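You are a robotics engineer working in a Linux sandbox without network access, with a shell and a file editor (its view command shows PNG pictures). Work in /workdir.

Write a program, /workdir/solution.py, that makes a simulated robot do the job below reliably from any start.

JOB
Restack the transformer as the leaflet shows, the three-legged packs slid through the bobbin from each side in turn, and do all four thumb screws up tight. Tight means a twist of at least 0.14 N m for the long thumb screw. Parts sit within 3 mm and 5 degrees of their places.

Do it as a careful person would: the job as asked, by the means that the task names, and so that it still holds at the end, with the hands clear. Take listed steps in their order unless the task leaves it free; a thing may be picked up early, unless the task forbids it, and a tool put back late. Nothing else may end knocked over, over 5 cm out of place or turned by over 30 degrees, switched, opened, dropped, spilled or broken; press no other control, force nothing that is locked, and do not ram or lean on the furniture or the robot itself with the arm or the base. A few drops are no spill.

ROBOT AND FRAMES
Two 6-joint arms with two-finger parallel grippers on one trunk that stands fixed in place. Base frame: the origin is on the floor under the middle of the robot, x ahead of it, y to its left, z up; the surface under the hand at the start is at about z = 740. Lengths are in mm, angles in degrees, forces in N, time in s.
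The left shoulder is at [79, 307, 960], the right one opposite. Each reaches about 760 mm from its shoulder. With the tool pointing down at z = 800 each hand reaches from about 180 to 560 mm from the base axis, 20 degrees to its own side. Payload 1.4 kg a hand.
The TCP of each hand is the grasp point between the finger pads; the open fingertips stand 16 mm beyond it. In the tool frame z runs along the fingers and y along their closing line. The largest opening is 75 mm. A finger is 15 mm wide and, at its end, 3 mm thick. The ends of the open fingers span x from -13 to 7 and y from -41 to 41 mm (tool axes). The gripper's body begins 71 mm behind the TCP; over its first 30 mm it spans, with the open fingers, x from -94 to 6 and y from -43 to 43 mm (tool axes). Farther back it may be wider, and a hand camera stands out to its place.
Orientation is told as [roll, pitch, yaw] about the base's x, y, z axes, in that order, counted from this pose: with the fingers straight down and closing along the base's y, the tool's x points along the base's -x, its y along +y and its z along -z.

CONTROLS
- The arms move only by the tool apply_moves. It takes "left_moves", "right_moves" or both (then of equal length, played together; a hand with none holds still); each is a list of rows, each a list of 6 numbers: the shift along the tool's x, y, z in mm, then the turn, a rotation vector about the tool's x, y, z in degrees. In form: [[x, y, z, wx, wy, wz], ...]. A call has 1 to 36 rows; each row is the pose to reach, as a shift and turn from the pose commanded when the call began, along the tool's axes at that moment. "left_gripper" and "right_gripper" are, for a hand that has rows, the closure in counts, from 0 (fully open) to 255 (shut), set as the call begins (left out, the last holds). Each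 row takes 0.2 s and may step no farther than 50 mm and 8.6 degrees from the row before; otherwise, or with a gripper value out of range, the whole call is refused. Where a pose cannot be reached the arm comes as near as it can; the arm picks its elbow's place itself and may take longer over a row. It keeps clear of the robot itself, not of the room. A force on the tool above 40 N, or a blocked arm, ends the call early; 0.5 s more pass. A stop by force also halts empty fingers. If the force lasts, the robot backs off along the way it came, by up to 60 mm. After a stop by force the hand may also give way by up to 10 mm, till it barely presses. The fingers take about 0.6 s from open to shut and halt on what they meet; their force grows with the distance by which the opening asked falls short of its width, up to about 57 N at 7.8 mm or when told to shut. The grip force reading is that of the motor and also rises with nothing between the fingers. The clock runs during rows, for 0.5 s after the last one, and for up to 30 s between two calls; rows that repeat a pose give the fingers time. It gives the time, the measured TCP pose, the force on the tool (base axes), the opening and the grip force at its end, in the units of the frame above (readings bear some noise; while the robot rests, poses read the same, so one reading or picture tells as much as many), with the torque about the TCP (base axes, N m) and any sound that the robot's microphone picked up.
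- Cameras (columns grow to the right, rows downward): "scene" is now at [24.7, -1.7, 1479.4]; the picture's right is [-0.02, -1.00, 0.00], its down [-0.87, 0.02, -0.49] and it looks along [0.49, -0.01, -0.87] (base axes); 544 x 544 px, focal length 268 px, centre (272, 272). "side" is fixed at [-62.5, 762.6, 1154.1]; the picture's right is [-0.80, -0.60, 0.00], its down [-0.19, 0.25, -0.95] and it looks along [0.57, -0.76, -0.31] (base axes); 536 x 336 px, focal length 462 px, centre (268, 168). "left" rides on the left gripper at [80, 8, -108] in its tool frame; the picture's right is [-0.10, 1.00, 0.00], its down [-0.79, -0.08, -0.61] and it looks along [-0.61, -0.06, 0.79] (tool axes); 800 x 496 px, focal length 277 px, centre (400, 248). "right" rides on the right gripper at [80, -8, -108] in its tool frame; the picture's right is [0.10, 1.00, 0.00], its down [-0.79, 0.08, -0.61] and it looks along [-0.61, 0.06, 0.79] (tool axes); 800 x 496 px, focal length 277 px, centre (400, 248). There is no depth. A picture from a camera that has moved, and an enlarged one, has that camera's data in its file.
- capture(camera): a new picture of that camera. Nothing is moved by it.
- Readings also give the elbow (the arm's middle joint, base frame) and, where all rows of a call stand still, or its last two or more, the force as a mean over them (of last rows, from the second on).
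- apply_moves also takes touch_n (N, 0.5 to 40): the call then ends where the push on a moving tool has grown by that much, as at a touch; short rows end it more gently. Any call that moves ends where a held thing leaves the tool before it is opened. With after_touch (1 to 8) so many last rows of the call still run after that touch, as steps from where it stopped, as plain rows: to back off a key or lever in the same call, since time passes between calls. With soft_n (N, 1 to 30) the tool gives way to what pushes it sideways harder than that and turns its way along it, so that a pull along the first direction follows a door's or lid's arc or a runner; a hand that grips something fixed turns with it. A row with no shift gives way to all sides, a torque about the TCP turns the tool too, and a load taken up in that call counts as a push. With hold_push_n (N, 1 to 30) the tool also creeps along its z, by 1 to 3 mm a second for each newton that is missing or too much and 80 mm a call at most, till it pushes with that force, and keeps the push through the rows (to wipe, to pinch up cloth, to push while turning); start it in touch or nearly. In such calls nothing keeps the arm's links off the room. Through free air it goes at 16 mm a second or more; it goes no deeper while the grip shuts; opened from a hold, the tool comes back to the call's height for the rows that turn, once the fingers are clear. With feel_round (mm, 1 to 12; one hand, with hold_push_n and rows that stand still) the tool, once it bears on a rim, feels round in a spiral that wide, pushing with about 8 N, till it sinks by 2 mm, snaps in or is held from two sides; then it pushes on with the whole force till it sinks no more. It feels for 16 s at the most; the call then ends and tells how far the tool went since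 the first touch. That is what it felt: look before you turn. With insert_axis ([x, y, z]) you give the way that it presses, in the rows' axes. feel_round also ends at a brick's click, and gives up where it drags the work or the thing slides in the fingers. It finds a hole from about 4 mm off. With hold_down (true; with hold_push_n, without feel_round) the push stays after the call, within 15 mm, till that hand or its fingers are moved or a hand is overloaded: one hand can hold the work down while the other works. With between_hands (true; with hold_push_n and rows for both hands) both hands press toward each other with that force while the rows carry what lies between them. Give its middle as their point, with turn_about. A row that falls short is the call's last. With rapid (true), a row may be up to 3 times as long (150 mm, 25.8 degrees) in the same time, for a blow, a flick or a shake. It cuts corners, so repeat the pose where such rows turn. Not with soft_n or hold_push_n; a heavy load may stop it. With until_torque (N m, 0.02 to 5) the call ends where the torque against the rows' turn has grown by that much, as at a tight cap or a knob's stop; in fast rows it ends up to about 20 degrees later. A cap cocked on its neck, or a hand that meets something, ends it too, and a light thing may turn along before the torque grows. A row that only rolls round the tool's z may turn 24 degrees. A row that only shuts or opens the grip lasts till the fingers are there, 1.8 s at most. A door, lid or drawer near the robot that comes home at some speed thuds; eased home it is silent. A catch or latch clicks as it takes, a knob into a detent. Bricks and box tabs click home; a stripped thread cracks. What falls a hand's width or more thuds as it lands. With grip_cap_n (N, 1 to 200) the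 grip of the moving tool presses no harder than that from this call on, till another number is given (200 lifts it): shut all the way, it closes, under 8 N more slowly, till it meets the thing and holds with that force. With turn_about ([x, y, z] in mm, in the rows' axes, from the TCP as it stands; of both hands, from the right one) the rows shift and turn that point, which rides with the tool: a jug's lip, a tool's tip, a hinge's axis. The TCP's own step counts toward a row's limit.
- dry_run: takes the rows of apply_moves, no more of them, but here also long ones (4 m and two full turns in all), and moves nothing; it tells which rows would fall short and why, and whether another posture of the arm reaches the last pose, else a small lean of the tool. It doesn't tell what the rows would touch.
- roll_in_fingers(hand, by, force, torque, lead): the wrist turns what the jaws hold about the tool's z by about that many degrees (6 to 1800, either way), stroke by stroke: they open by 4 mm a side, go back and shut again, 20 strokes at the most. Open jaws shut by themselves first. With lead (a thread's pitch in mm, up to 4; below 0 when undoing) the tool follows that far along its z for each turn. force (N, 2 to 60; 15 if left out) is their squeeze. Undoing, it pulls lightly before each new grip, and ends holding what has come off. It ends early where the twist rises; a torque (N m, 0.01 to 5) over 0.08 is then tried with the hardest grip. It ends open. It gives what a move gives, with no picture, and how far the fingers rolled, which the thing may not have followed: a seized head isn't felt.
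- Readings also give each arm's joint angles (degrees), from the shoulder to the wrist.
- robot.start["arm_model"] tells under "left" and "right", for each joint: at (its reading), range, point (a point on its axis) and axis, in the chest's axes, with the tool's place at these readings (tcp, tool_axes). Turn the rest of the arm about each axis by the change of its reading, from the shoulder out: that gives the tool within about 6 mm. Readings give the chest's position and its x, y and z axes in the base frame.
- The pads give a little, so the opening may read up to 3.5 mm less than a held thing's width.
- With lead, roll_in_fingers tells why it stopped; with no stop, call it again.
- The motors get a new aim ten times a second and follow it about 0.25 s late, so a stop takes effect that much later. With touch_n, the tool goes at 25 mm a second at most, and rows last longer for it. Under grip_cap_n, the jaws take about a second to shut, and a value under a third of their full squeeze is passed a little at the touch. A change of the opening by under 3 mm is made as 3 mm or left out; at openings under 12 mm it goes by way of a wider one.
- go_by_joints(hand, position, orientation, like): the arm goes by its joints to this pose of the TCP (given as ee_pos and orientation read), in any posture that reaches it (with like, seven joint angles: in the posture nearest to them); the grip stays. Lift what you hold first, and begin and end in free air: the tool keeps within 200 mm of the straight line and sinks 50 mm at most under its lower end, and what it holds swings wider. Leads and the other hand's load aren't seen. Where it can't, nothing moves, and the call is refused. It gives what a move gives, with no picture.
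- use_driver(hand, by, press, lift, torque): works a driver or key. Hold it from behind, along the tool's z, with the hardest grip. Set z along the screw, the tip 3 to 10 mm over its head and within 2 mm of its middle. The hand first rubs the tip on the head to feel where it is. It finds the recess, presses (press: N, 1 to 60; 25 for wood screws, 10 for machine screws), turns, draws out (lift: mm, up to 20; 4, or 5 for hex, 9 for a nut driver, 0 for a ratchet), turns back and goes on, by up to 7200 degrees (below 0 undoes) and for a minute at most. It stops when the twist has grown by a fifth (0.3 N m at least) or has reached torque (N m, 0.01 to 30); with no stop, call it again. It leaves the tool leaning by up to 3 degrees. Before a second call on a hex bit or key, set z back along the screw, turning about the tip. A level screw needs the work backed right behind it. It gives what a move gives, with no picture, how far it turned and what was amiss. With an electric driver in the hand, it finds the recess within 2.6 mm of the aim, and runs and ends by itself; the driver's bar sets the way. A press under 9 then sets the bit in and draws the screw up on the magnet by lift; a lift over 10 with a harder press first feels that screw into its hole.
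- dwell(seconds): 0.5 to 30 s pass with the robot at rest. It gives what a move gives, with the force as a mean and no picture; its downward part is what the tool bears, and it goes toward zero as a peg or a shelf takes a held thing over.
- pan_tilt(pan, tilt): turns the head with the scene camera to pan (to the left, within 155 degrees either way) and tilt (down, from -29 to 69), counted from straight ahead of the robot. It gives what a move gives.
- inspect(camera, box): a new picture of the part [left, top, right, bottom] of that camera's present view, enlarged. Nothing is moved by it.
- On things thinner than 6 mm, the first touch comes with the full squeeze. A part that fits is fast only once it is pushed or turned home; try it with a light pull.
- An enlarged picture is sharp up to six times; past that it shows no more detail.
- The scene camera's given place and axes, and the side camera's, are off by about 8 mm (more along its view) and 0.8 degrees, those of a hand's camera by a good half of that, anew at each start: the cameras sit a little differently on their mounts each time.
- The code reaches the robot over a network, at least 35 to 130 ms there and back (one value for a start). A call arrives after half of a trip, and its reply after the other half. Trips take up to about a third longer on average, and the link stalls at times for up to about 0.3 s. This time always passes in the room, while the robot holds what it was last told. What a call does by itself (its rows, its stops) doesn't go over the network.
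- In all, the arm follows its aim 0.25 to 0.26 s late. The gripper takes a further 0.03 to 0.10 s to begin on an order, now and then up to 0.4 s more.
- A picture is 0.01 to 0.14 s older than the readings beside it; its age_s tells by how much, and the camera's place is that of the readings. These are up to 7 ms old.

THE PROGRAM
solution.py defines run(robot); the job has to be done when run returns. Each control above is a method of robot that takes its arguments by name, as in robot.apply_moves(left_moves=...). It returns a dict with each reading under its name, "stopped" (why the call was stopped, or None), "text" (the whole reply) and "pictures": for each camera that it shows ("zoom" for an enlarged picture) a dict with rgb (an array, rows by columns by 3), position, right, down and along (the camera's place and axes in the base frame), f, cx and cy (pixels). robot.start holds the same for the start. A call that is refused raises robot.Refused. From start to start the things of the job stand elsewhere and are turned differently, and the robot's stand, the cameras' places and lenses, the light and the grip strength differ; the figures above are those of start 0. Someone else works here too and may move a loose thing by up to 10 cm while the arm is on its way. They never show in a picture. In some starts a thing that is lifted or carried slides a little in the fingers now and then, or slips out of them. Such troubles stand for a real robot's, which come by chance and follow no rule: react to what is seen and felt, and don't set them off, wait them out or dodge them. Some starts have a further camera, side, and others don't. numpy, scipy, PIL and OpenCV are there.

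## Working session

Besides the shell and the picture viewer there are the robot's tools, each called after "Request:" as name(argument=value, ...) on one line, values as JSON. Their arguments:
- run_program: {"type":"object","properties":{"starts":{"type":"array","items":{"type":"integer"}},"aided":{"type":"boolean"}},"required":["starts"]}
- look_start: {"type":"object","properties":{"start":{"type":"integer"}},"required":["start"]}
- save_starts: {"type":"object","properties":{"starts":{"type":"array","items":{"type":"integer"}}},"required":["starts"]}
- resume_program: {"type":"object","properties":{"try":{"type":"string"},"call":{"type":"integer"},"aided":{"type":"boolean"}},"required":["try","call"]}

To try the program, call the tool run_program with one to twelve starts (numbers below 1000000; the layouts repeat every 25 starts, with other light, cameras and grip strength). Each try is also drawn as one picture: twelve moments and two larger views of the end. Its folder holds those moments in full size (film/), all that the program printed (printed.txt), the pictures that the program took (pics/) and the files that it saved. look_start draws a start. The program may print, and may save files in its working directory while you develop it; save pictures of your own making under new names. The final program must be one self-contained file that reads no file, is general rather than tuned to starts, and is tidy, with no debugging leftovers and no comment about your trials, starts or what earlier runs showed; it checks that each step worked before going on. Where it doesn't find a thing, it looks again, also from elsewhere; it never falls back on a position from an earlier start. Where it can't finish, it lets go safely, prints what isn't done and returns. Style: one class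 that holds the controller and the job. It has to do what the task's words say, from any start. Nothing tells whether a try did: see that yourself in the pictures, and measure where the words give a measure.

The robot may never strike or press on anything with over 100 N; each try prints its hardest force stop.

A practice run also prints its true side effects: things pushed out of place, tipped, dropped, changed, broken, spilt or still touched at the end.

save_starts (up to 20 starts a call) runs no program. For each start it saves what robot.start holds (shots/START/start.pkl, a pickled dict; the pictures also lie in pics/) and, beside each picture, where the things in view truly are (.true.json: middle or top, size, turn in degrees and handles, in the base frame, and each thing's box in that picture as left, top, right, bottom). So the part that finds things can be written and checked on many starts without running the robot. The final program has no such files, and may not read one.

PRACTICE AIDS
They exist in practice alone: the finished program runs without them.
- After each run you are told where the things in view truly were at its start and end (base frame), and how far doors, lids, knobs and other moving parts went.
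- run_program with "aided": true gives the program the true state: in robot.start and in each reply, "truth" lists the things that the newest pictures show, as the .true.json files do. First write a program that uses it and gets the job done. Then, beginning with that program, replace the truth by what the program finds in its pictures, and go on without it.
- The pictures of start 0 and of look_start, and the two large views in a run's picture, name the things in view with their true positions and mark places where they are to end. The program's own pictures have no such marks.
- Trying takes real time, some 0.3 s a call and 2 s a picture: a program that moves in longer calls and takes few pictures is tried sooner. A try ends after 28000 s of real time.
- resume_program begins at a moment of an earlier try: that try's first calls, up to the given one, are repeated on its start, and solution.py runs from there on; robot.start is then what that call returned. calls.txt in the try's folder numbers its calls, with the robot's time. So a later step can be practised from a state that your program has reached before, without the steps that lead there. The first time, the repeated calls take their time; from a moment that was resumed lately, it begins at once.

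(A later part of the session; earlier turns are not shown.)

```bash
cd /workdir && cat src/job3.py
```

```text
    # ------------------------------------------------------------ squaring the stack
    def come_over(self, sites, yaws, opening=75):
        """Brings a hand over the first of some sites at the stack; gives the hand, its poses at the sites, and its view."""
        world, options = self.surroundings(), []
        hover = max(STACK_Z + 13 - sites[0][2], 32)
        for hand in SIDE:
            for yaw, pitch in [(yaw, pitch) for yaw in yaws for pitch in range(-48, 1, 8)]:
                poses = [top_grip(np.array(site, float), yaw, pitch) for site in sites]
                q = self.joints_for(hand, np.array(poses + [lifted(poses[0], hover + 18)]))
                if reserve(q).min() > 4 and all(self.room_at(hand, hand_bulk(opening), T, world, 6) > 1.5 for T in poses):
                    options.append((strain(q).sum() + abs(pitch) / 40 + np.abs(q[-1] - self.joints(hand)).max() / 200, hand, poses))
        if not options:
            raise RuntimeError("no hand can square the stack")
        _, hand, poses = min(options, key=lambda option: option[0])
        log('SQUARE', hand, self.joints_for(hand, poses[0]).round(), twist(poses[0], ORIGIN))  #D
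        self.park(OTHER[hand])
        self.travel(hand, lifted(poses[0], hover + 18))
        self.jaws(hand, opening)
        for radius, tolerance in ((8, 1.5), (3, 0.8)):
            view = self.sight_work(hand, radius)
            self.approach(hand, lifted(poses[0], hover - 4), (0, 0, 6), tolerance, tries=3)
        keep(self, view, 'over')  #D
        return hand, poses, view

    def squeeze(self, hand, T, width, force=25):
        """Presses the stack from both sides, to that width at the most; gives a view of it from above."""
        above = self.tool_pose(hand)[2, 3] + 13 - T[2, 3]
        self.approach(hand, T, (0, 0, 6), 0.7, tries=3)
        found = self.jaws(hand, 0, 8, grip_cap_n=force)
        log('  squeezed', found, self.reply[hand + "_grip_force"], truths([0, 0, 36], 26))  #D
        self.jaws(hand, 75, 3)
        self.glide(hand, lifted(T, above), step=10)
        if found > width:
            raise RuntimeError("the stack doesn't close up")
        return self.sight_work(hand, 5)

    def close_stack(self):
        """Presses each straight pack and its three-legged one together; from then on the packs count as one body with the foot."""
        hand, (T,), _ = self.come_over([(0, 0, -1)], (0,))
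        view = self.squeeze(hand, T, 56.5)
        self.things, self.work = [t for t in self.things if not t["kind"]["rails"]], STACK
        self.measure_placed(self.placed(BOBBIN)[0], [view])

    def square_ends(self, bracket):
        """Brings the ends of the packs and of a bracket flush, so that their holes are in line."""
        hand, (T,), _ = self.come_over([(0, 0.9 * bracket["goal"][1, 3], -1)], (90, -90))
        bracket["T"][0, 3] *= 0.5
        self.measure_placed(bracket, [self.squeeze(hand, T, 67.5)], 3)
        bracket["flush"] = True
        bracket["snug"] = not all(t["flush"] for t in self.placed(BRACKET))

    def press_brackets(self):
        """Presses the brackets against the bobbin, since they lie close to tipping off the stack, and sees to one that has tipped."""
        screws, brackets = self.placed(SCREW), [t for t in self.placed(BRACKET) if len(self.beside(SCREW, t["goal"])) < 2]
        hand, (T,), view = self.come_over([(-10 if screws else 0, 0, STACK_Z + 6)], (0,))
        for bracket in brackets:
            if not (self.measure_placed(bracket, [view], 3) or self.measure_placed(bracket, [self.sight_work(hand, 5)], 5, 0.32)):
                if self.beside(SCREW, bracket["goal"]):
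                    return self.push_back(bracket)
                bracket["placed"] = False
                return self.survey()
        if len(brackets) == 2:
            view = self.squeeze(hand, T, 64.5, 12)
            keep(self, view, 'pressed')  #D
        for bracket in brackets:
            self.measure_placed(bracket, [view], 3)
            bracket["snug"] = True

    def push_back(self, bracket):
        """Sweeps the shut fingers along a bracket that has swung off the stack about its one screw."""
        side, bracket["T"] = np.sign(bracket["goal"][1, 3]), np.array(bracket["goal"])
        hand, path, _ = self.come_over([(x, y * side, 25) for x, y in ((35, 68), (0, 55), (-12, 47))], (0,), 0)
        onward = clearance(hand_bulk(0), path[-1], bulk([(BRACKET, bracket["goal"])])) + 2
        self.glide(hand, *path, step=5)
        end = shifted(path[-1], (0, -side * onward, 0))
        for _ in range(4):
            self.glide(hand, end, step=1.5)
            short = side * (self.tool_pose(hand) - end)[1, 3]
            log('  pushed', onward, twist(self.tool_pose(hand), path[-1]), self.reply[hand + "_wrist_force"])  #D
            if short < 2:
                break
            self.learn(hand, end)
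        self.glide(hand, path[-1], lifted(path[-1], 45), step=6)
        bracket["snug"] = False

    # ------------------------------------------------------------ putting the screws in
    def post_watcher(self, hand, hole):
        """Sets the hand's camera where it sees over the hole, across the scene camera's line of sight."""
        other = OTHER[hand]
        points = np.array([(*hole[:2], z) for z in range(37, 100, 6)] + [(x, y, PLATE_Z + 1) for x in (-47, 47) for y in (-67, 67)])
        blockers = self.known_solids(self.held) + self.arm_solids(other, self.tool_pose(other)) + self.arm_solids(other, lifted(self.tool_pose(other), -25))
        ahead = unit((hole - self.scene_pose[:3, 3])[:2])

        def cost(direction, q):
            return strain(q) + 1 / (1.02 - (unit(direction[:2]) @ ahead) ** 2) + 10 * (direction[2] + 0.62) ** 2

        T = self.viewpoint(hand, points, cost, (190, 240, 310), blockers, 35, (22, 30, 38, 48))
        if T is None:
            raise RuntimeError("the %s hand's camera can't get a view of the stack" % hand)
        log('  post', hand, (T @ self.mount(hand))[:3, 3].round(), self.joints_for(hand, T).round())  #D
        self.travel(hand, T, 25)

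    def two_views(self, hand):
        """The work as the hand's camera and the scene camera see it."""
        view = self.picture("scene", np.array([(0, 0, 30.0)]))
        fit = self.fit_foot_on_board(view, [ORIGIN], 8)
        log('  scene', round(fit["match"], 2), fit["count"], twist(fit["T"], ORIGIN))  #D
        view["T"] = inv(fit["T"]) @ view["T"]
        return [self.sight_work(hand, 8), view]

    def fit_screw(self, thing, views, guesses, radius):
        """The screw's pose near the guesses, as the views show it, or None."""
        middle = guesses[len(guesses) // 2]
        views = [crop(view, move(middle, (0, 0, -25)), 55 + radius, self.known_solids(thing)) for view in views]
        starts = [middle] + [T for first, second in (views, views[::-1]) for start in search(SCREW, guesses, first, radius, keep=3)
                             for T in search(SCREW, [start], second, radius, keep=1)]
        spread = (radius, radius, radius, 6, 6, 0.1)
        fit = max((refine(SCREW, T, views, spread, middle, (2.5, 1.6, 1.0, 0.6, 0.4, 0.3)) for T in starts), key=evidence)
        fit = polish(SCREW, fit, views, spread, middle)
        log('  screw', round(fit["match"], 2), fit["count"], move(fit["T"], (0, 0, -60)), rotvec(fit["T"] @ inv(pose(turn("z", bearing(fit["T"][:3, 0])))))[:2], 'centre', move(fit["T"], (0, 0, -27)), truths(move(fit["T"], (0, 0, -27)), 14))  #D
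        return fit["T"] if fit["match"] > 0.42 and fit["count"] > 40 else None

    def beside(self, kind, T):
        """The placed parts of a kind on the same side of the bobbin as T."""
        return [t for t in self.placed(kind) if t["goal"][1, 3] * T[1, 3] > 0]

    def bracket_hole(self, goal, views):
        """How far from the screw's goal the bracket's hole is seen."""
        bracket, least = self.beside(BRACKET, goal)[0], 0.27 if self.beside(SCREW, goal) else 0.33
        if not (self.measure_placed(bracket, views, 3) or self.measure_placed(bracket, self.two_views(OTHER[self.held["hand"]]), 5, least) or bracket["doubted"]):
            bracket.update(snug=False, doubted=True)
            raise RuntimeError("a bracket doesn't show in its place")
        holes = move(bracket["T"], [(x, 0, 0) for x in (HOLE_X, -HOLE_X)]) - goal[:3, 3]
        return min(holes * [1, 1, 0], key=np.linalg.norm)

    def toward_arm(self, inward, across=0.0):
        """A level shift toward the holding arm's shoulder, and across that."""
        return turn("z", self.joints(self.held["hand"])[0]) @ [-inward, across, 0]

    def hover(self, goal):
        """Brings the held screw to rest just over the bracket's hole, a little short of it, since the arm slides outward where it presses."""
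        tolerance = (0.8, 0.8, 1.8)
        for _ in range(7):
            hole = self.bracket_hole(goal, self.sight_load(8))
            aim = shifted(goal, hole * max(0.5, 1 - 1 / (np.linalg.norm(hole) + 0.1)) + self.toward_arm(0.7) + [0, 0, 22.5])
            self.retreat = lifted(aim, 8) @ inv(self.held["grip"])
            if self.is_at(aim, tolerance):
                return True
            near = self.is_at(aim, (5, 5, 14))
            self.bring(aim if near else lifted(aim, 8), self.side_step((goal[0, 3], 0, 0)), tolerance if near else 2.5)
        return False

    def lowest_release(self, goal):
        """How far under the goal the hand has room to take a bracket's first screw, which would kick the bracket if it dropped far."""
        hand, world, depth = self.held["hand"], self.surroundings(), 0
        while depth < DEEPER and not self.beside(SCREW, goal):
            T = lifted(goal, -depth - 2) @ inv(self.held["grip"])
            if reserve(self.joints_for(hand, T)) < 3 or self.room_at(hand, hand_bulk(OPEN_ON_HEAD), T, world, 6) < 4:
                break
            depth += 2
        return -depth

    def lower_screw(self, goal):
        """Lowers the screw in short moves, swaying where it sticks; tells whether it got deep enough to drop by itself."""
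        def height():
            return self.pose_of(self.held)[2, 3] - goal[2, 3]

        start, lowest, stuck = self.pose_of(self.held), self.lowest_release(goal), 0
        sways = np.array([(0.7, 0), (2.2, 0), (1.5, 1.4), (1.5, -1.4), (0, 0)])
        self.carry(lifted(start, 16.3 - height()), step=1.5)
        self.is_at(lifted(start, 16.3 - start[2, 3] + goal[2, 3]), 1)  #D
        while height() > lowest + (2.5 if lowest else 4) and stuck < (len(sways) if height() > 9 else 3 if lowest else 1):
            before = height()
            sway = self.toward_arm(*sways[stuck]) * (1 if before > 9 else 0.6)
            self.carry(shifted(goal, sway + [0, 0, max(before - 3.8, lowest - 1)]), step=1.3)
            log('  lower', stuck, lowest, round(before, 1), round(height(), 1), move(self.pose_of(self.held), (0, 0, -60)), self.pose_of(self.held)[:2, 3])  #D
            stuck = stuck + 1 if height() > before - 1.6 else 0
            if stuck and height() > 9:
                self.sight_load(3)
        if height() < 10 and (stuck or np.linalg.norm((self.pose_of(self.held) - goal)[:2, 3]) > 0.9):
            self.carry(lifted(goal, height() + 0.3), step=1.3)
            log('  centred', move(self.pose_of(self.held), (0, 0, -60)), self.pose_of(self.held)[:2, 3])  #D
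        return height() < 10

    def put_screw(self, goal):
        """Lowers the held screw into its hole and lets it drop; from the hole's rim it is lifted and aimed anew."""
        thing, hand = self.held, self.held["hand"]
        self.travel(hand, lifted(goal, 46) @ inv(thing["grip"]), 12)
        self.post_watcher(OTHER[hand], goal[:3, 3])
        for _ in range(5):
            if self.hover(goal) and self.lower_screw(goal):
                break
            self.carry(lifted(self.pose_of(thing), goal[2, 3] + 25 - self.pose_of(thing)[2, 3]), step=3)
        else:
            raise RuntimeError("a screw doesn't go into its hole")
        self.let_go()
        for _ in range(2):
            views = self.two_views(OTHER[hand])
            T = self.fit_screw(thing, views, [pose(None, (*goal[:2, 3], z)) for z in (60, 68, 76)], 8)
            for view in views:  #D
                keep(self, view, 'left')  #D
            if T is not None and np.linalg.norm(move(T, (0, 0, STACK_Z - T[2, 3]))[:2] - goal[:2, 3]) < 3:
                thing.update(placed=True, goal=goal, T=pose(None, (*goal[:2, 3], T[2, 3])), tightened=0)
                return self.watch_brackets(views)
            self.park(hand)
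        raise RuntimeError("a screw doesn't stand in its hole")

    def watch_brackets(self, views):
        """Notes a bracket with one screw in it that has crept outward or doesn't show."""
        for bracket in self.placed(BRACKET):
            if len(self.beside(SCREW, bracket["goal"])) == 1:
                seen = self.measure_placed(bracket, views, 3, 0.3)
                bracket["snug"] = seen and (abs(bracket["T"][1, 3]) < HOLE_Y + 0.3 or len(self.placed(SCREW)) > 2)

    # ------------------------------------------------------------ doing up the screws
    def plan_strokes(self, thing, above):
        """The hand, its lean and the headings between which it can turn the screw, and go the same way above it."""
        world, best = self.surroundings(without=thing), None
        head, yaws = np.r_[thing["goal"][:2, 3], SEATED_Z], np.arange(170, -171, -5.0)
        for hand in SIDE:
            for pitch in (-15, -24, -33, -42):
                poses = np.array([top_grip(head, yaw, pitch) for yaw in yaws])
                able = np.minimum(reserve(self.joints_for(hand, poses)), reserve(self.joints_for(hand, lifted(poses, above - SEATED_Z)))) > 7
                run = []
                for yaw, T, ok in zip(yaws, poses, able):
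                    run = run + [yaw] if ok and self.room_at(hand, hand_bulk(OPEN_ON_HEAD), T, world, 4) > 2 else []
                    merit = min(len(run), 40) * 5 + 1.5 * pitch
                    if len(run) > 6 and (best is None or merit > best[0]):
                        best = merit, hand, pitch, run
        if best is None:
            raise RuntimeError("no hand can turn a screw")
        return best[1], best[2], best[3][0], best[3][-1]

    def set_course(self, thing):
        """Goes through a stroke above the screw, noting at a few headings where the hand truly is; ends with the fingers round the head."""
        above = max(t["T"][2, 3] for t in self.placed(SCREW)) + 15
        hand, pitch, start, end = self.plan_strokes(thing, above + 6)
        yaws = np.linspace(end, start, 2 + int((start - end) / 70))
        course = {"hand": hand, "pitch": pitch, "axis": thing["goal"][:2, 3], "start": start, "end": end, "yaws": yaws, "fixes": [], "lift": 0.0}
        log('COURSE', hand, pitch, start, end, course["axis"])  #D
        self.park(OTHER[hand])
        self.travel(hand, top_grip(np.r_[course["axis"], above + 6], end, pitch), 12)
        self.jaws(hand, OPEN_ON_HEAD, grip_cap_n=200)
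        self.sight_work(hand, 8)
        for earlier, yaw in zip(np.r_[end, yaws], yaws):
            self.circle(course, above, earlier, yaw)
            self.sight_head(hand, thing)
            course["fixes"].append(twist(self.fix[hand], ORIGIN))
        self.approach(hand, top_grip(np.r_[course["axis"], thing["T"][2, 3]], start, pitch), (0, 0, 8), 1.5, tries=3)
        return course

    def course_joints(self, course, height, yaw):
        """The joints for a grip on the head at that height and heading; the hand's correction becomes the one seen there."""
        if course["fixes"]:
            yaws = course["yaws"][:len(course["fixes"])]
            self.fix[course["hand"]] = twisted(ORIGIN, np.array([np.interp(yaw, yaws, column) for column in np.transpose(course["fixes"])]))
        return self.joints_for(course["hand"], top_grip(np.r_[course["axis"], height + course["lift"]], yaw, course["pitch"]))

    def circle(self, course, height, start, end, sink=0.0, **options):
        """Turns the hand about the screw's axis, easing in and out; the wrist, which follows more slowly than the arm, is led ahead."""
        hand, n = course["hand"], int(abs(end - start) / 11) + 2
        done = np.cumsum(np.r_[0, 0.5, np.ones(n - 2), 0.5]) / (n - 1)
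        arm, wrist = (np.array([self.course_joints(course, height - sink * share, start + share * (end - start))
                                for share in np.interp(np.arange(1, n + 2) - lag, np.arange(n + 1), done)]) for lag in (WRIST_LAG, 0.0))
        if not self.follow(hand, np.c_[arm[:, :3], wrist[:, 3:]], rapid=True, **options):
            raise RuntimeError("the %s arm was stopped: %s" % (hand, self.reply["stopped"]))
        tell(self, course, height - sink, end, 'circle')  #D
        if np.linalg.norm(move(self.tool_pose(hand), PAD)[:2] - course["axis"]) > 8:
            raise RuntimeError("the %s hand doesn't keep to a screw's axis" % hand)

    def return_stroke(self, course, height, yaw):
        """Turns the open hand back to where its strokes begin; the height that it misses there is made up for from then on."""
        hand, start = course["hand"], course["start"]
        self.circle(course, height, yaw, start, **closure(hand, OPEN_ON_HEAD))
        miss = (self.tool_pose(hand) - top_grip(np.r_[course["axis"], height], start, course["pitch"]))[2, 3]
        course["lift"] = np.clip(course["lift"] - 0.6 * miss, -6, 6)

    def sight_head(self, hand, thing):
        """Measures, with the hand's camera, how high a screw stands in its hole."""
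        view = self.sight_work(hand, 5)
        axis = thing["goal"][:2, 3]
        views = [crop(view, np.r_[axis, 55], 45, self.known_solids(thing))]
        fits = [refine(SCREW, pose(None, (*axis, z)), views, (0.6, 0.6, 4, 0.7, 0.7, 0.1), None, (1.6, 1.0, 0.6, 0.4, 0.3))
                for z in np.arange(SEATED_Z, max(thing["T"][2, 3], DROPPED_Z) + 4, 1.5)]
        fit = max(fits, key=evidence)
        log('  head', round(fit["match"], 2), fit["count"], fit["T"][:3, 3], truths(np.r_[axis, 30], 14))  #D
        keep(self, view, 'head')  #D
        if fit["match"] < 0.35:
            raise RuntimeError("a screw's head doesn't show in its place")
        thing["T"] = pose(None, (*axis, fit["T"][2, 3]))
        return fit["T"][2, 3]

    def run_down(self, course, thing):
        """Turns the screw with a light grip till its collar is on the bracket; one that doesn't sink is gripped harder and pushed."""
        hand, start, end = course["hand"], course["start"], course["end"]
        height, gain, stalls = thing["T"][2, 3], THREAD * (start - end) / 360, 0
        while height > SEATED_Z + (1.0 if stalls else 0.3):
            if stalls > 4:
                raise RuntimeError("a screw doesn't go down")
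            push = min(6.0, height - SEATED_Z) if stalls or height > DROPPED_Z + 1.5 else 0.0
            strokes = 2 if push else min(int((height - SEATED_Z) / gain) + 1, int(1.2 / gain) + 1)
            for level in height - gain * np.arange(strokes):
                self.circle(course, level, start, end, gain + push, **closure(hand, HEAD_WIDTH - (6 if push else 2.5)))
                if push:
                    self.jaws(hand, OPEN_ON_HEAD, 2)
                self.return_stroke(course, level - gain, end)
            fix, before, height = self.fix[hand], height, self.sight_head(hand, thing)
            stalls = stalls + 1 if before - height < 0.35 * strokes * gain else 0
            if np.linalg.norm((twist(self.fix[hand], fix))[:2]) > 4:
                raise RuntimeError("the foot has shifted")

    def twist_felt(self, course):
        """The torque on the hand about the screw's axis, the joints' friction included."""
        hand = course["hand"]
        lever = self.tool_pose(hand)[:2, 3] - course["axis"]
        force = self.reply[hand + "_wrist_force"]
        return self.reply[hand + "_torque"][2] + (lever[0] * force[1] - lever[1] * force[0]) / 1000

    def tighten(self, course, thing):
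        """Turns the screw on in short steps, with the hardest grip, till the aimed twist has been felt twice."""
        hand, start, height = course["hand"], course["start"], thing["T"][2, 3]
        steps = [(yaw, yaw - 11) for yaw in np.arange(start, course["end"] + 10, -11)]
        idle = []
        for yaw, onward in steps[:5]:
            self.circle(course, height, yaw, onward)
            idle.append(self.twist_felt(course))
        felt = 0
        for _ in range(int(900 / (11 * len(steps))) + 1):
            self.return_stroke(course, height, onward)
            self.jaws(hand, 0, 4)
            if not self.has_width(hand, HEAD_WIDTH):
                raise RuntimeError("the fingers miss a screw's head")
            for yaw, onward in steps:
                self.circle(course, height, yaw, onward)
                felt += self.twist_felt(course) - np.mean(idle) > AIMED_TWIST
                if felt == 2:
                    break
            log('  TWIST', np.round(idle, 2), round(self.twist_felt(course), 2), felt)  #D
            self.jaws(hand, OPEN_ON_HEAD, 3)
            if felt == 2:
                return
        raise RuntimeError("a screw doesn't get tight")

    def do_up(self, thing):
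        """Runs a screw down and tightens it."""
        course = self.set_course(thing)
        self.run_down(course, thing)
        self.tighten(course, thing)
        if self.sight_head(course["hand"], thing) > SEATED_Z + 1.2:
            raise RuntimeError("a screw is stiff before its collar is down")
        self.withdraw(course["hand"], 22)
        thing["tightened"] += 1

    # ------------------------------------------------------------ the job
    def next_step(self):
        """The leaflet's first step that isn't done; the packs of a squared stack are no longer listed one by one."""
        for step in leaflet_steps():
            if not (self.work is STACK and step["kind"]["rails"]):
                if not any(np.allclose(t["goal"][:3, 3], step["poses"][0, :3, 3]) for t in self.placed(step["kind"])):
                    return step
        return None

    def progress(self):
        packs = E_PACK["count"] + I_PACK["count"] + 1 if self.work is STACK else 0
        return self.ready + packs + sum(t["placed"] * (1 + t.get("flush", 0) + t.get("tightened", 0)) for t in self.things)

    def advance(self):
        """Does the next piece of the work; tells whether there was one. Each screw is tightened once more when all are tight."""
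        step, brackets = self.next_step(), self.placed(BRACKET)
        kind = step and step["kind"]
        if not self.ready:
            self.set_up()
        elif kind is BRACKET and self.work is not STACK:
            self.close_stack()
        elif kind is SCREW and not all(t["snug"] for t in brackets):
            self.press_brackets()
        elif kind is SCREW and not all(t["flush"] for t in brackets):
            self.square_ends(min(brackets, key=lambda t: t["flush"]))
        elif step:
            self.do_step(step)
        else:
            screw = min(self.placed(SCREW), key=lambda t: (t["tightened"], t.get("tries", 0), -t["T"][2, 3]))
            if screw["tightened"] == 2:
                return False
            screw["tries"] = screw.get("tries", 0) + 1
            self.do_up(screw)
        return True

    def left_to_do(self):
        step = self.next_step()
        if step is None:
            return "%d thumb screws are not known to be tight" % sum(not t["tightened"] for t in self.placed(SCREW))
        return "the next %s and all that follows it are not in place" % step["kind"]["name"]

    def stand_clear(self):
        """Lets go of what is still held, as low as it can, and takes both hands out of the way."""
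        for act in (self.back_off, self.put_away, self.set_down, self.park_both):
            try:
                act()
            except self.mishaps as mishap:
                print("While standing clear:", mishap)

    def do_job(self):
        """Works through the leaflet; after a mishap it looks round and takes up the first thing that isn't done."""
        trouble, best, idle = None, 0, 0
        while idle < 14:
            try:
                if trouble:
                    self.recover()
                trouble = None
                if not self.advance():
                    break
            except self.mishaps as mishap:
                log('TROUBLE', mishap, truths(), '' if isinstance(mishap, RuntimeError) else traceback.format_exc())  #D
                trouble = str(mishap)
            if self.progress() > best:  #D
                checkpoint(self, 'p%d' % self.progress())  #D
            best, idle = max(best, self.progress()), 0 if self.progress() > best else idle + 1
        else:
            print("Not done: %s (%s)." % (self.left_to_do(), trouble or "no grip on it worked"))
        self.stand_clear()
```

```bash
cd /workdir && cat src/parts.py
```

```text
# ---------------------------------------------------------------- the parts (mm; the work's origin is the top middle of the brass frame)
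TABLE_Z, BOARD_Z, PLATE_Z, TABLE_EDGE_X, FAR_X, LEAFLET_LEAN = -34.0, -22.0, -10.0, -205.0, 260.0, 0.48
BOARD, PLATE, RACK = (-165, 144.5, -390, 390), (-49.8, 49.8, -69.8, 69.8), (95.3, 121.3, -304.3, -135.6)
HOLE_X, HOLE_Y, LAYER, STACK_Z, RAIL_HEIGHT = 27.5, 22.0, 8.0, 32.0, 7.0
HEAD_WIDTH, HEAD_HEIGHT, OPEN_ON_HEAD, THREAD = 18, 12, 32, 0.7
SEATED_Z, DROPPED_Z, RELEASE_Z, DEEPER = 54.2, 58.8, 76.0, 16
AIMED_TWIST = 0.2  # N m beyond the joints' friction; 0.14 is asked for
LEVEL, HALF_TURNS = np.eye(3), [pose(turn(axis, angle)) for axis, angle in (("z", 0), ("z", 180), ("x", 180), ("y", 180))]


def foot_shape():
    edges = [prism(rect(-32.95, 32.95, -27.42, 27.42), PLATE_Z, 0), prism(rect(-22.1, 22.1, -16.8, 16.8)[::-1], PLATE_Z, 0, upright=0),
             prism(rect(-49.6, 49.6, -69.6, 69.6), -19.4, -10.8, -1, -0.3, 0, 3)]
    edges += [ring(sx * HOLE_X, sy * HOLE_Y, 0, 2.25) for sx in (1, -1) for sy in (1, -1)]
    walls = [rect(-33, -22.1, -27.45, 27.45), rect(22.1, 33, -27.45, 27.45), rect(-33, 33, 16.8, 27.45), rect(-33, 33, -27.45, -16.8)]
    plate = solid([(x, y, z) for grow, z in ((-2, PLATE_Z), (0, PLATE_Z - 2), (0, BOARD_Z + 3)) for x, y in rect(-49.6 - grow, 49.6 + grow, -69.6 - grow, 69.6 + grow)])
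    return shape(edges, [block(w, PLATE_Z, 0) for w in walls] + [plate])


def stack_shape():
    """The foot with the squared stack on it."""
    outline = rect(-32.92, 32.92, -27.42, 27.42)
    return shape([FOOT["edges"], prism(outline, 0, STACK_Z - 0.15, 1, 0, 0.7)], [block(outline, PLATE_Z, STACK_Z), FOOT["solids"][-1]])


def board_shape():
    edges = [prism(rect(*BOARD), TABLE_Z, BOARD_Z, 1, 0.2, 0, 5), prism(rect(*RACK), BOARD_Z, 18.5, 1, 0.6, 1, 3)]
    return shape(edges, [block(rect(*BOARD), TABLE_Z, BOARD_Z), block(rect(*RACK), BOARD_Z, 18.5)])


def plain_shape(body):
    """A model that only takes up room."""
    return shape([np.zeros((0, 13))], [body])


def part(name, count, edges, solids, painted, rounds=(), **traits):
    """A loose part. Its grips are (site, closing axis, width, depths of the fingertips under the site, cost)."""
    defaults = {"rests": [LEVEL], "twins": HALF_TURNS, "period": 180, "weight_at": (0, 0, 0), "long_axis": None, "force": 200, "rails": None,
                "pivot": 8.0, "release": 8, "last_grips": []}
    return shape(edges, solids, rounds, name=name, count=count, painted=np.array([s[0] for s in painted]), **{**defaults, **traits})


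def rails_shape(*outlines):
    """The wooden strips on which a pack is laid out, in the pack's frame."""
    return shape([prism(r, -11, -4, 1, 0.3, 0.5, 2.5) for r in outlines], [block(r, -11, -4.4) for r in outlines])


def e_shape():
    W, H, a, b, back, t = 32.92, 21.92, 22.15, 10.85, 11.13, 3.83
    outline = [(-W, -H), (-a, -H), (-a, back), (-b, back), (-b, 1.1 - H), (1.1 - b, -H), (b - 1.1, -H), (b, 1.1 - H), (b, back),
               (a, back), (a, -H), (W, -H), (W, H), (-W, H)]
    solids = [block(r, -t, t) for r in (rect(-W, W, back, H), rect(-W, -a, -H, H), rect(a, W, -H, H), rect(-b, b, -H, H))]
    return part("three-legged pack", 4, [prism(outline, -t, t), ring(HOLE_X, 16.5, t, 2.75), ring(-HOLE_X, 16.5, t, 2.75)], solids, solids,
                marks=[(x, y, 0) for x in (-27, 27) for y in (-20, 16)], colour="steel", size=50, twins=HALF_TURNS[::3], period=360, grips=[((0, 2, 0), (1, 0, 0), 66, (1.7,), 0)],
                rails=rails_shape(rect(-24, 24, 12.7, 18.7), rect(-24, 24, -13.8, -7.8)), pivot=3.0)


def i_shape():
    outline, t = rect(-32.9, 32.9, -5.23, 5.23), 3.83
    solids = [block(outline, -t, t)]
    return part("straight pack", 4, [prism(outline, -t, t), ring(HOLE_X, 0, t, 2.74), ring(-HOLE_X, 0, t, 2.74)], solids, solids,
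                marks=[(x, 0, 0) for x in (-27, 27)], colour="steel", size=30, rests=[LEVEL, turn("x", 90), turn("x", -90)], long_axis=0, grips=[((0, 0, 0), (1, 0, 0), 66, (1.7,), 0)],
                rails=rails_shape(rect(-16, 16, -4, 4)), pivot=0.6)


def bobbin_shape():
    W, H, L, t, a, b, w, h = 21.5, 26.95, 16.05, 1.2, 11.87, 17.28, 21.0, 26.5
    tape = prism([(w - 4, -h), (w, 4 - h), (w, h - 4), (w - 4, h), (4 - w, h), (-w, h - 4), (-w, 4 - h), (4 - w, -h)], -5.1, 5.1, 1, 1, 0)
    tape[:, 9:12] = tape[:, 6:9]
    edges = [prism(rect(-W, W, -H, H), L - t, L, 0.7, 0.7, 0), prism(rect(-W, W, -H, H), -L, t - L, 0.7, 0.7, 0),
             prism(rect(-a, a, -b, b)[::-1], -L, L, 1, 1, 0), tape]
    solids = [block(r, z0, z1) for z0, z1, X, Y in ((L - t, L, W, H), (-L, t - L, W, H), (-L, L, w - 2, h - 2))
              for r in (rect(-X, -a, -Y, Y), rect(a, X, -Y, Y), rect(-X, X, b, Y), rect(-X, X, -Y, -b))]
    upright = pose(turn("x", 90))
    grips = [((0, 0, 0), (0, 1, 0), 32, (-8,), 0), ((0, 0, 0), (1, 0, 0), 43, (-8,), 0.3), ((0, 0, 0), (0, 0, 1), 54, (-4,), 1)]
    return part("bobbin", 1, [moved_edges(upright, np.vstack(edges))], moved_solids(upright, solids), [block(rect(-w, w, -L, L), -h, h)],
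                marks=[(x, y, z) for x in (-18, 18) for y in (-13, 13) for z in (-20, 20)], colour="coil", size=45, rests=[LEVEL, turn("x", 90), turn("y", 90)], grips=grips, force=20, pivot=3.0)


def bracket_shape():
    plate, fin = rect(-33, 33, -5, 10), rect(-21, 21, 8, 10)
    edges = [prism(plate, 0, 2, 1, 0.7, 0), prism(fin, 2, 14, 1, 0, 1), ring(HOLE_X, 0, 2, 2.75), ring(-HOLE_X, 0, 2, 2.75),
             ring(HOLE_X, 0, 0, 2.75, -1), ring(-HOLE_X, 0, 0, 2.75, -1)]
    solids = [block(plate, 0, 2), block(fin, 0, 14)]
    grips = [((x, 9, 8), (0, 1, 0), 2, (3, 1), abs(x) / 30) for x in (0, 10, -10)] + [((0, 2.5, 1), (1, 0, 0), 66, (3.5, 1), 1)]
    grips += [((x, -2, 1), (0, 0, 1), 2, (3,), 1 + abs(x) / 30) for x in (0, 14, -14)]
    return part("bracket", 2, edges, solids, solids, marks=[(x, 0, 0) for x in (-27, 27)], colour="brass", size=30, rests=[LEVEL, turn("x", -90), turn("x", 135)],
                twins=HALF_TURNS[:1], period=360, weight_at=(0, 4.5, 3.3), long_axis=0, grips=grips, swell=0.08)


def screw_shape():
    head, collar, shank = block(circle(0, 0, 8.4), -5.8, 5.8), block(circle(0, 0, 3.9, 8), -20, -6), block(circle(0, 0, 1.9, 6), -57, -20)
    edges = [rim(6 * s, 8.3, (90 * s, 45 * s), -1, 28) for s in (1, -1)] + [rim(5.35 * s, 8.9, (45 * s, 0), -1, 28) for s in (1, -1)]
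    edges += [rim(6, 8.3, (90, 90), 0.3, 16), rim(-19.9, 4, (-90, 0), 0.6, 10), line((0, 0, -60), (0, 0, -20), (0, 0, 0), (0, 0, 0))]
    grips = [((0, 0, 0), None, 18, (5.5, 3.5), 0), ((0, 0, -14.5), None, 8, (3, 1.5), 2.5), ((0, 0, -29), None, 4, (4, 2), 3.6), ((0, 0, -45), None, 4, (4, 2), 4.6)]
    return part("thumb screw", 4, edges, [head, collar, shank], [head],
                [((0, 0, -5.3), 8.9, 8.9, 10.6, 1.0), ((0, 0, -20), 4.05, 4.05, 14, 1.0), ((0, 0, -57), 1.95, 1.95, 37, 0.8), ((0, 0, -60), 0.45, 1.85, 2.8, 1.0)],
                marks=[(0, 0, -60), (0, 0, -42)], colour="steel", size=18, rests=[turn("y", 90)], twins=HALF_TURNS[:1], period=360, weight_at=(0, 0, -12), long_axis=2, grips=grips, swell=0.15, release=14,
                last_grips=[((0, 0, -52), None, 4, (4, 2, 1.2), 4.6), ((0, 0, -37), None, 4, (4, 1.2), 4.8), ((0, 0, -26), None, 4, (1.2,), 5)])


@lru_cache(maxsize=None)
def hand_shape(opening):
    """Fingers, gripper body, wrist and hand camera, in the tool's frame."""
    sections = ((16, -4.5, 0, 3), (-12, -31, 0.6, 7.8), (-36, -58, 2, 18), (-47, -94, 2.5, 23), (-62, -94, 3, 24))
    solids, edges = [], []
    for s in (1, -1):
        corners = [[(x, s * (opening / 2 + y), z) for x in (x0, 6.5) for y in (inner, outer)] for z, x0, inner, outer in sections]
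        solids += [solid(a + b, 0) for a, b in zip(corners, corners[1:])]
        edges += [line(a, b, (0, 0, 0), (0, 0, 0), gap=4) for a, b in zip(corners[0], corners[1])]
    camera = [np.array([80, y, -108]) + a * np.array([-0.61, 0, 0.79]) + d * np.array([-0.79, 0, -0.61])
              for y in (-26, 26) for a in (5, -26) for d in (-24, 24)]
    solids += [block(rect(-97, 8, -45, 45), -104, -62, 0), block(rect(-82, -6, -38, 38), -200, -100, 0), solid(camera, 0),
               block(rect(-10, 75, -24, 24), -160, -128, 0)]
    return shape(edges, solids)


@lru_cache(maxsize=None)
def hand_bulk(opening):
    return bulk([(hand_shape(opening), ORIGIN)])


def finger_outline(opening):
    """The outline of the fingers as their own camera sees it."""
    runs = (([(6, 3.04, 14), (6, 7.6, -11.95), (6, 23.58, -50.6)], 1.0, 1.5), ([(6, 0.8, 15.5), (6, 2.2, 15.5)], 2.0, 0.45),
            ([(-5.75, 0, 15), (-23.24, 0.34, -5), (-42.14, 1.76, -25)], 1.0, 2.2))
    edges = []
    for s in (1, -1):
        for points, weight, step in runs:
            points = [(x, s * (opening / 2 + y), z) for x, y, z in points]
            edges += [line(a, b, (1, 0, 0), (1, 0, 0), weight, step) for a, b in zip(points, points[1:])]
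    return shape(edges, [])


def joined(items, view, frame):
    """One model, with its origin at the frame, of all that the view should show of several models at their poses."""
    edges = [moved_edges(inv(frame) @ T, seen_edges(model, T, view)) for model, T in items]
    return {"edges": np.vstack(edges), "rounds": [], "solids": [s for model, T in items for s in moved_solids(inv(frame) @ T, model["solids"])]}


ORIGIN = np.eye(4)
PAD, FINGERTIP = np.array([0, 0, 12.5]), np.array([(6.2, 0, 15.7), (-4.2, 0, 15.7)])
FINGER_MARKS = np.array([(0, y, 14) for y in (-25, 25)] + [(0, 0, -30)], float)
SEARCH_SPOTS = [(150, -220), (165, -60), (40, 0), (160, 120), (-150, -280), (-150, -80), (-150, 120), (-150, 300), (140, 300), (0, -380), (0, 380),
                (0, -200), (0, 200)]
SURE, LIKELY = 0.68, 0.45
FOOT, FIXTURE = foot_shape(), board_shape()
STACK = stack_shape()
RACK_SHAPE = shape([prism(rect(*RACK), BOARD_Z, 18.5, gap=8)], FIXTURE["solids"][1:])
TABLE = plain_shape(block(rect(-260, 600, -1000, 1000), TABLE_Z - 60, TABLE_Z))
LEAFLET = plain_shape(solid([(dx + LEAFLET_LEAN * h, y, h) for dx in (0, 150) for y in (-216, 216) for h in (0, 290)]))
TRUNK = plain_shape(block(rect(0, 177, -420, 420), TABLE_HEIGHT, 860))
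MAST, LINK = plain_shape(block(circle(0, 0, 90, 8), 0, 1600)), plain_shape(block(circle(0, 0, 42, 8), -38, 38))
FLUTES = shape([line((*8.9 * n[:2], -4.5), (*8.9 * n[:2], 4.5), n, n, gap=1.5) for n in np.c_[circle(0, 0, 1, 16), np.zeros(16)]], [])
BOBBIN, E_PACK, I_PACK, BRACKET, SCREW = KINDS = bobbin_shape(), e_shape(), i_shape(), bracket_shape(), screw_shape()


def floor_height(points, board, inset=0.0):
    """The height of the table, the board (which lies at that pose) or the foot's plate under the points."""
    height = np.full(np.shape(points)[:-1], TABLE_Z)
    for (x0, x1, y0, y1), z, P in ((BOARD, BOARD_Z, move(inv(board), points)), (PLATE, PLATE_Z, points)):
        height[(P[..., 0] > x0 + inset) & (P[..., 0] < x1 - inset) & (P[..., 1] > y0 + inset) & (P[..., 1] < y1 - inset)] = z
    return height


def laid_down(kind, R, place, board):
    """The pose in which the part, turned by R, comes to rest with its origin over the place."""
    tilts = np.array([R])
    if kind["long_axis"] is not None:
        across = unit(np.cross([0, 0, 1], R[:, kind["long_axis"]]))
        tilts = Rot.from_rotvec(np.arange(-30, 31, 2.0)[:, None] * across, degrees=True).as_matrix() @ R
    points = kind["points"] @ tilts.transpose(0, 2, 1) + [place[0], place[1], 0]
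    z = (floor_height(points, board) - points[..., 2]).max(1)
    best = np.argmin(z + tilts[:, 2] @ kind["weight_at"])
    return pose(tilts[best], (place[0], place[1], z[best]))


def rested_screw(T, eye, board, leaflet):
    """The pose on the same lines of sight in which a screw's head lies on its floor; its shank rests too, or is held level by the head."""
    def at_height(point, z):
        return point + (point - eye) * (z - point[2]) / (point - eye)[2]

    def sloped(slope):
        heading = bearing(head - at_height(move(T, (0, 0, -60)), head[2] + 60 * slope))
        return pose(turn("z", heading) @ turn("y", 90 + np.degrees(np.arcsin(slope))), head)

    def is_clear(slope):
        shank = move(sloped(slope), np.outer(along, (0, 0, -1)))
        x, y, _ = move(inv(leaflet), shank).T
        floors = np.maximum(floor_height(shank, board, 1.0), TABLE_Z + (np.abs(y) < 216) * (x + 6) / LEAFLET_LEAN)
        return (shank[:, 2] > floors + np.interp(along, (19, 21, 57, 60), (4, 2, 2, 0.5))).all()

    heads = [at_height(T[:3, 3], level + HEAD_WIDTH / 2) for level in (TABLE_Z, BOARD_Z, PLATE_Z)]
    heads = [p for p in heads if abs(floor_height(p, board) + HEAD_WIDTH / 2 - p[2]) < 1 and np.linalg.norm(p - T[:3, 3]) < 20]
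    if not heads:
        return T
    head, along, seen = min(heads, key=lambda p: abs(p[2] - T[2, 3])), np.arange(12.0, 61, 2), np.clip(-T[2, 2], -0.7, 0.7)
    lowest = next(filter(is_clear, np.arange(-0.4, 0.7, 0.01)), seen)
    return sloped(lowest if seen < lowest + 0.07 else min(seen, max(lowest, 0) + 0.05))


def twins_of(kind):
    """The turns after which a part looks and serves the same."""
    return [pose(turn("z", yaw)) for yaw in range(0, 360, 15)] if kind is SCREW else kind["twins"]


def flute_bonus(T, view):
    """What the flutes on the head of a screw at T add to its score, in a view that is near enough to show them."""
    E, per_mm = seen_edges(FLUTES, T, view), view["f"] / project(view, T[:3, 3])[1]
    if per_mm < 2 or not len(E):
        return 0.0
    _, uv, normal, _ = edge_geometry(view, T, E)
    return 0.3 * (edge_offsets(view, uv, normal, 0.7 * per_mm)[1] - 0.35).sum() / (len(E) + 4)


def fit_part(kind, guesses, view, radius, spread):
    """The best fit of a part near the guesses, with a score that also counts its colour, and a screw's flutes."""
    def scored(fit):
        inside, border = np.ravel(colour_shares(kind, fit["T"], view, scale_for(view, fit["T"][:3, 3], 0.6)[0], 0))
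        score = (fit["match"] + 0.3 * (inside - 0.6 * border)) * fit["count"] / (fit["count"] + 10)
        return dict(fit, score=score * min(1.0, 0.3 + 1.8 * inside) + (flute_bonus(fit["T"], view) if kind is SCREW else 0))

    fits = [scored(refine(kind, T, [view], spread)) for T in search(kind, guesses, view, radius, True, keep=6 if kind is SCREW else 3)]
    best = max(fits, key=lambda fit: fit["score"], default={"score": 0.0, "match": 0.0, "count": 0})
    return scored(polish(kind, best, [view], spread, best["T"])) if best["score"] > 0.3 else best


def find_leaflet(view):
    """The pose of the middle of the standing leaflet's lower edge, which is the longest straight step from wood to white paper."""
    x, y = np.meshgrid(np.arange(145.0, FAR_X + 10), np.arange(-520.0, 521, 4), indexing="ij")
    blue, best = np.log(view["rgb"][:, :, 2].astype(np.float32) + 8), (0.4, pose(None, (FAR_X, 0, TABLE_Z)))
    for yaw in np.arange(-16, 16.1, 0.5):
        frame = pose(turn("z", yaw), (0, 0, TABLE_Z))
        uv = project(view, move(frame, np.dstack([x, y, 0 * x])))[0]
        paper, seen = sample(blue, uv), ((uv > 0) & (uv < blue.shape[::-1])).all(2)[12:]
        step = np.min([paper[10:-2], paper[11:-1]], 0) - np.max([paper[k:k - 12] for k in range(8)], 0)
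        score = cv2.blur(np.where(seen, np.clip(step / 0.5 - 0.3, 0, 1) + 0.15 * (paper[10:-2] - np.median(paper[:25])), 0.3), (105, 1))
        i, j = np.unravel_index(score.argmax(), score.shape)
        best = max(best, (score[i, j], frame @ pose(None, (x[i + 8, j], y[i, j], 0))), key=lambda item: item[0])
    return best[1]


def in_leaflet(kind, fit, leaflet):
    """Whether a fit lies in the leaflet, whose edge and drawings look like parts; a screw's tip may lean on it."""
    points = kind["painted"][0] if kind is SCREW else kind["points"]
    return gap(move(fit["T"], points), bulk([(LEAFLET, leaflet)]), 1) < (-1.5 if fit["score"] < 0.6 else -4)


def fit_lying(kind, uv, view, known, board, leaflet):
    """The best fit of a part that shows at a pixel, however it lies: by the board's rim, on it or beside it; a pack on its side is unlikely."""
    near, best = [on_level(view, uv, level + 8) for level in (BOARD_Z, TABLE_Z)], {"score": 0.0}
    part = crop(view, near[0], 100, known)
    for rest in kind["rests"]:
        rise = RAIL_HEIGHT if kind["rails"] and rest is LEVEL else 0.0
        heights = [laid_down(kind, rest, place, board)[2, 3] + rise for place in near]
        for height in heights[:1 + (np.ptp(heights) > 4)] if best["score"] < SURE else ():
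            guesses = [lifted(laid_down(kind, turn("z", yaw) @ rest, on_level(view, uv, height), board), rise) for yaw in np.arange(0, kind["period"], 7.5)]
            fit = fit_part(kind, guesses, part, 0.4 * kind["size"] + 5, (8, 8, 3, 6, 6, 8))
            if fit["count"] > 35 and not in_leaflet(kind, fit, leaflet):
                best = max(best, dict(fit, score=fit["score"] - 0.15 * bool(kind["rails"] and not rise)), key=lambda item: item["score"])
    return best


def find_parts(kind, view, known, count, board, leaflet):
    """Fits of parts of a kind that the known solids don't explain, the best first; count tells how many are missing."""
    middle = on_level(view, np.array(view["rgb"].shape[1::-1]) / 2, BOARD_Z)
    known = [s for s in known if s is not FOOT["solids"][-1]]
    seeds = blobs(view, kind["colour"], kind["size"], middle, known + moved_solids(leaflet @ pose(None, (4, 0, 0)), LEAFLET["solids"]))
    x, y, _ = move(inv(board), on_level(view, seeds, BOARD_Z)).T
    fits = []
    for uv in seeds[(x > TABLE_EDGE_X) & (x < FAR_X) & (np.abs(y) < 510) & (ray_of(view, seeds)[:, 2] < -0.2)][:2 * count + 7]:
        fits.append(fit_lying(kind, uv, view, known, board, leaflet))
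        if sum(fit["score"] > SURE for fit in fits) > count:
            break
    found = []
    for fit in sorted(fits, key=lambda item: -item["score"]):
        if fit["score"] > LIKELY + 0.04 and TABLE_EDGE_X < (inv(board) @ fit["T"])[0, 3] < FAR_X:
            if all(np.linalg.norm(fit["T"][:3, 3] - other["T"][:3, 3]) > 0.6 * kind["size"] for other in found):
                found.append(fit)
    return found


def way_out(T):
    """The steepest way up in the plane of the fingers, for tool poses."""
    y = T[..., :3, 1]
    up = [0, 0, 1] - y * y[..., 2:]
    return up / np.linalg.norm(up, axis=-1, keepdims=True)


def top_grip(site, yaw, pitch):
    """The tool's pose with the pads beside a site and the fingertips just under it."""
    R = tool(yaw, pitch)[:3, :3]
    return pose(R, site + [0, 0, -3 - ((FINGERTIP - PAD) @ R.T)[:, 2].min()] - R @ PAD)


def pivoted(grip, most):
    """The grip as it would be if the part had swung between the pads, by up to so many degrees."""
    return [pose(None, PAD) @ pose(turn("y", angle)) @ pose(None, -PAD) @ grip for angle in range(-most, most + 1, 6)]


def face_grips(T):
    """Ways to take a screw by the two faces of its head, the fingers beside its collar: the tool's poses and their costs."""
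    collar = move(T, [(x, y, z) for x, y in circle(0, 0, 3.8) for z in (-10, -13, -16)])
    for skew in (0, 9, -9, 18, -18):
        closing = turn("z", skew) @ unit(T[:3, 2] * [1, 1, 0.5])
        down = unit(closing * closing[2] - [0, 0, 1])
        for y in (closing, -closing):
            for pitch in range(-60, 10, 3):
                R = np.array([np.cross(y, down), y, down]).T @ turn("y", pitch)
                for k, site in enumerate(((11.2, 0, 11), (11.2, 0, 15), (9.6, 0, 19.2), (1, 0, 20.6))):
                    P = pose(R, T[:3, 3] - R @ site)
                    if gap(move(inv(P), collar), hand_bulk(20), 1) > -0.8:
                        yield P, 4 + abs(skew) / 7 + 0.4 * k


def closing_lines(T, axis, cornered):
    """The directions in which the fingers may close on a grip, with their costs; a screw turns into line if it is taken askew."""
    if axis is not None:
        return [(T[:3, :3] @ axis, 0.0)]
    across = unit(np.cross([0, 0, 1], T[:3, 2]))
    return [(turn("z", skew) @ turn(T[:3, 2], roll) @ across, abs(roll) / 20 + abs(skew) / 8)
            for roll in (0, 14, -14, 28, -28) for skew in (0, 15, -15, 30, -30)[:5 if cornered else 1]]


def grip_options(kind, T, cornered):
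    """Ways to take the part that lies at T, more of them if it is cornered: the tool's poses, and for each the part's width and a cost."""
    options = [(P, HEAD_HEIGHT, price) for P, price in face_grips(T)] if cornered and kind is SCREW else []
    for site, axis, width, depths, price in kind["grips"] + kind["last_grips"] * cornered:
        for closing, extra in closing_lines(T, axis, cornered):
            for y in (closing, -closing) if abs(closing[2]) < 0.6 else ():
                down = unit(y * y[2] - [0, 0, 1])
                for pitch in range(-50, 31, 8):
                    R = np.array([np.cross(y, down), y, down]).T @ turn("y", pitch)
                    lowest = ((FINGERTIP - PAD) @ R.T @ down).max()
                    options += [(pose(R, move(T, site) - R @ PAD + (depth - lowest) * down), width, price + extra + 0.7 * k + ((pitch + 10) / 45) ** 2)
                                for k, depth in enumerate(depths)]
    poses, widths, costs = ([option[k] for option in options] for k in range(3))
    return np.array(poses).reshape(-1, 4, 4), np.array(widths), np.array(costs)


def step_of(kind, goal, entry, outward=(0, 0, 0)):
    """A part's move: to the entry beside its place, then straight to the goal; the camera is best on the outward side."""
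    poses = np.array([goal @ twin for twin in twins_of(kind)])
    return {"kind": kind, "poses": poses, "costs": np.zeros(len(poses)), "entry": np.array(entry, float), "outward": np.array(outward, float),
            "watched": kind is SCREW, "deep": kind is SCREW and goal[0, 3] > 0}


def leaflet_steps():
    """The bobbin; four layers, each a straight pack and a three-legged one from the other side; the two brackets; the four screws."""
    steps = [step_of(BOBBIN, pose(None, (0, 0, 17)), (0, 0, 12.5))]
    for layer, side in enumerate((1, -1, 1, -1)):
        z, turned = LAYER * (layer + 0.5), turn("z", 90 + 90 * side)
        steps += [step_of(I_PACK, pose(None, (0, HOLE_Y * side, z)), (0, 5 * side, 5), (0, side, 0)),
                  step_of(E_PACK, pose(turned, (0, -5.5 * side, z)), (0, -35.3 * side, 1.2), (0, -side, 0))]
    for side in (1, -1):
        steps.append(step_of(BRACKET, pose(turn("z", 90 - 90 * side), (0, (HOLE_Y - 0.3) * side, STACK_Z)), (0, 4 * side, 5), (0, side, 0)))
    for x, y in ((1, -1), (1, 1), (-1, 1), (-1, -1)):
        steps.append(step_of(SCREW, pose(None, (x * HOLE_X, y * HOLE_Y, RELEASE_Z)), (0, 0, 21)))
    return steps
```

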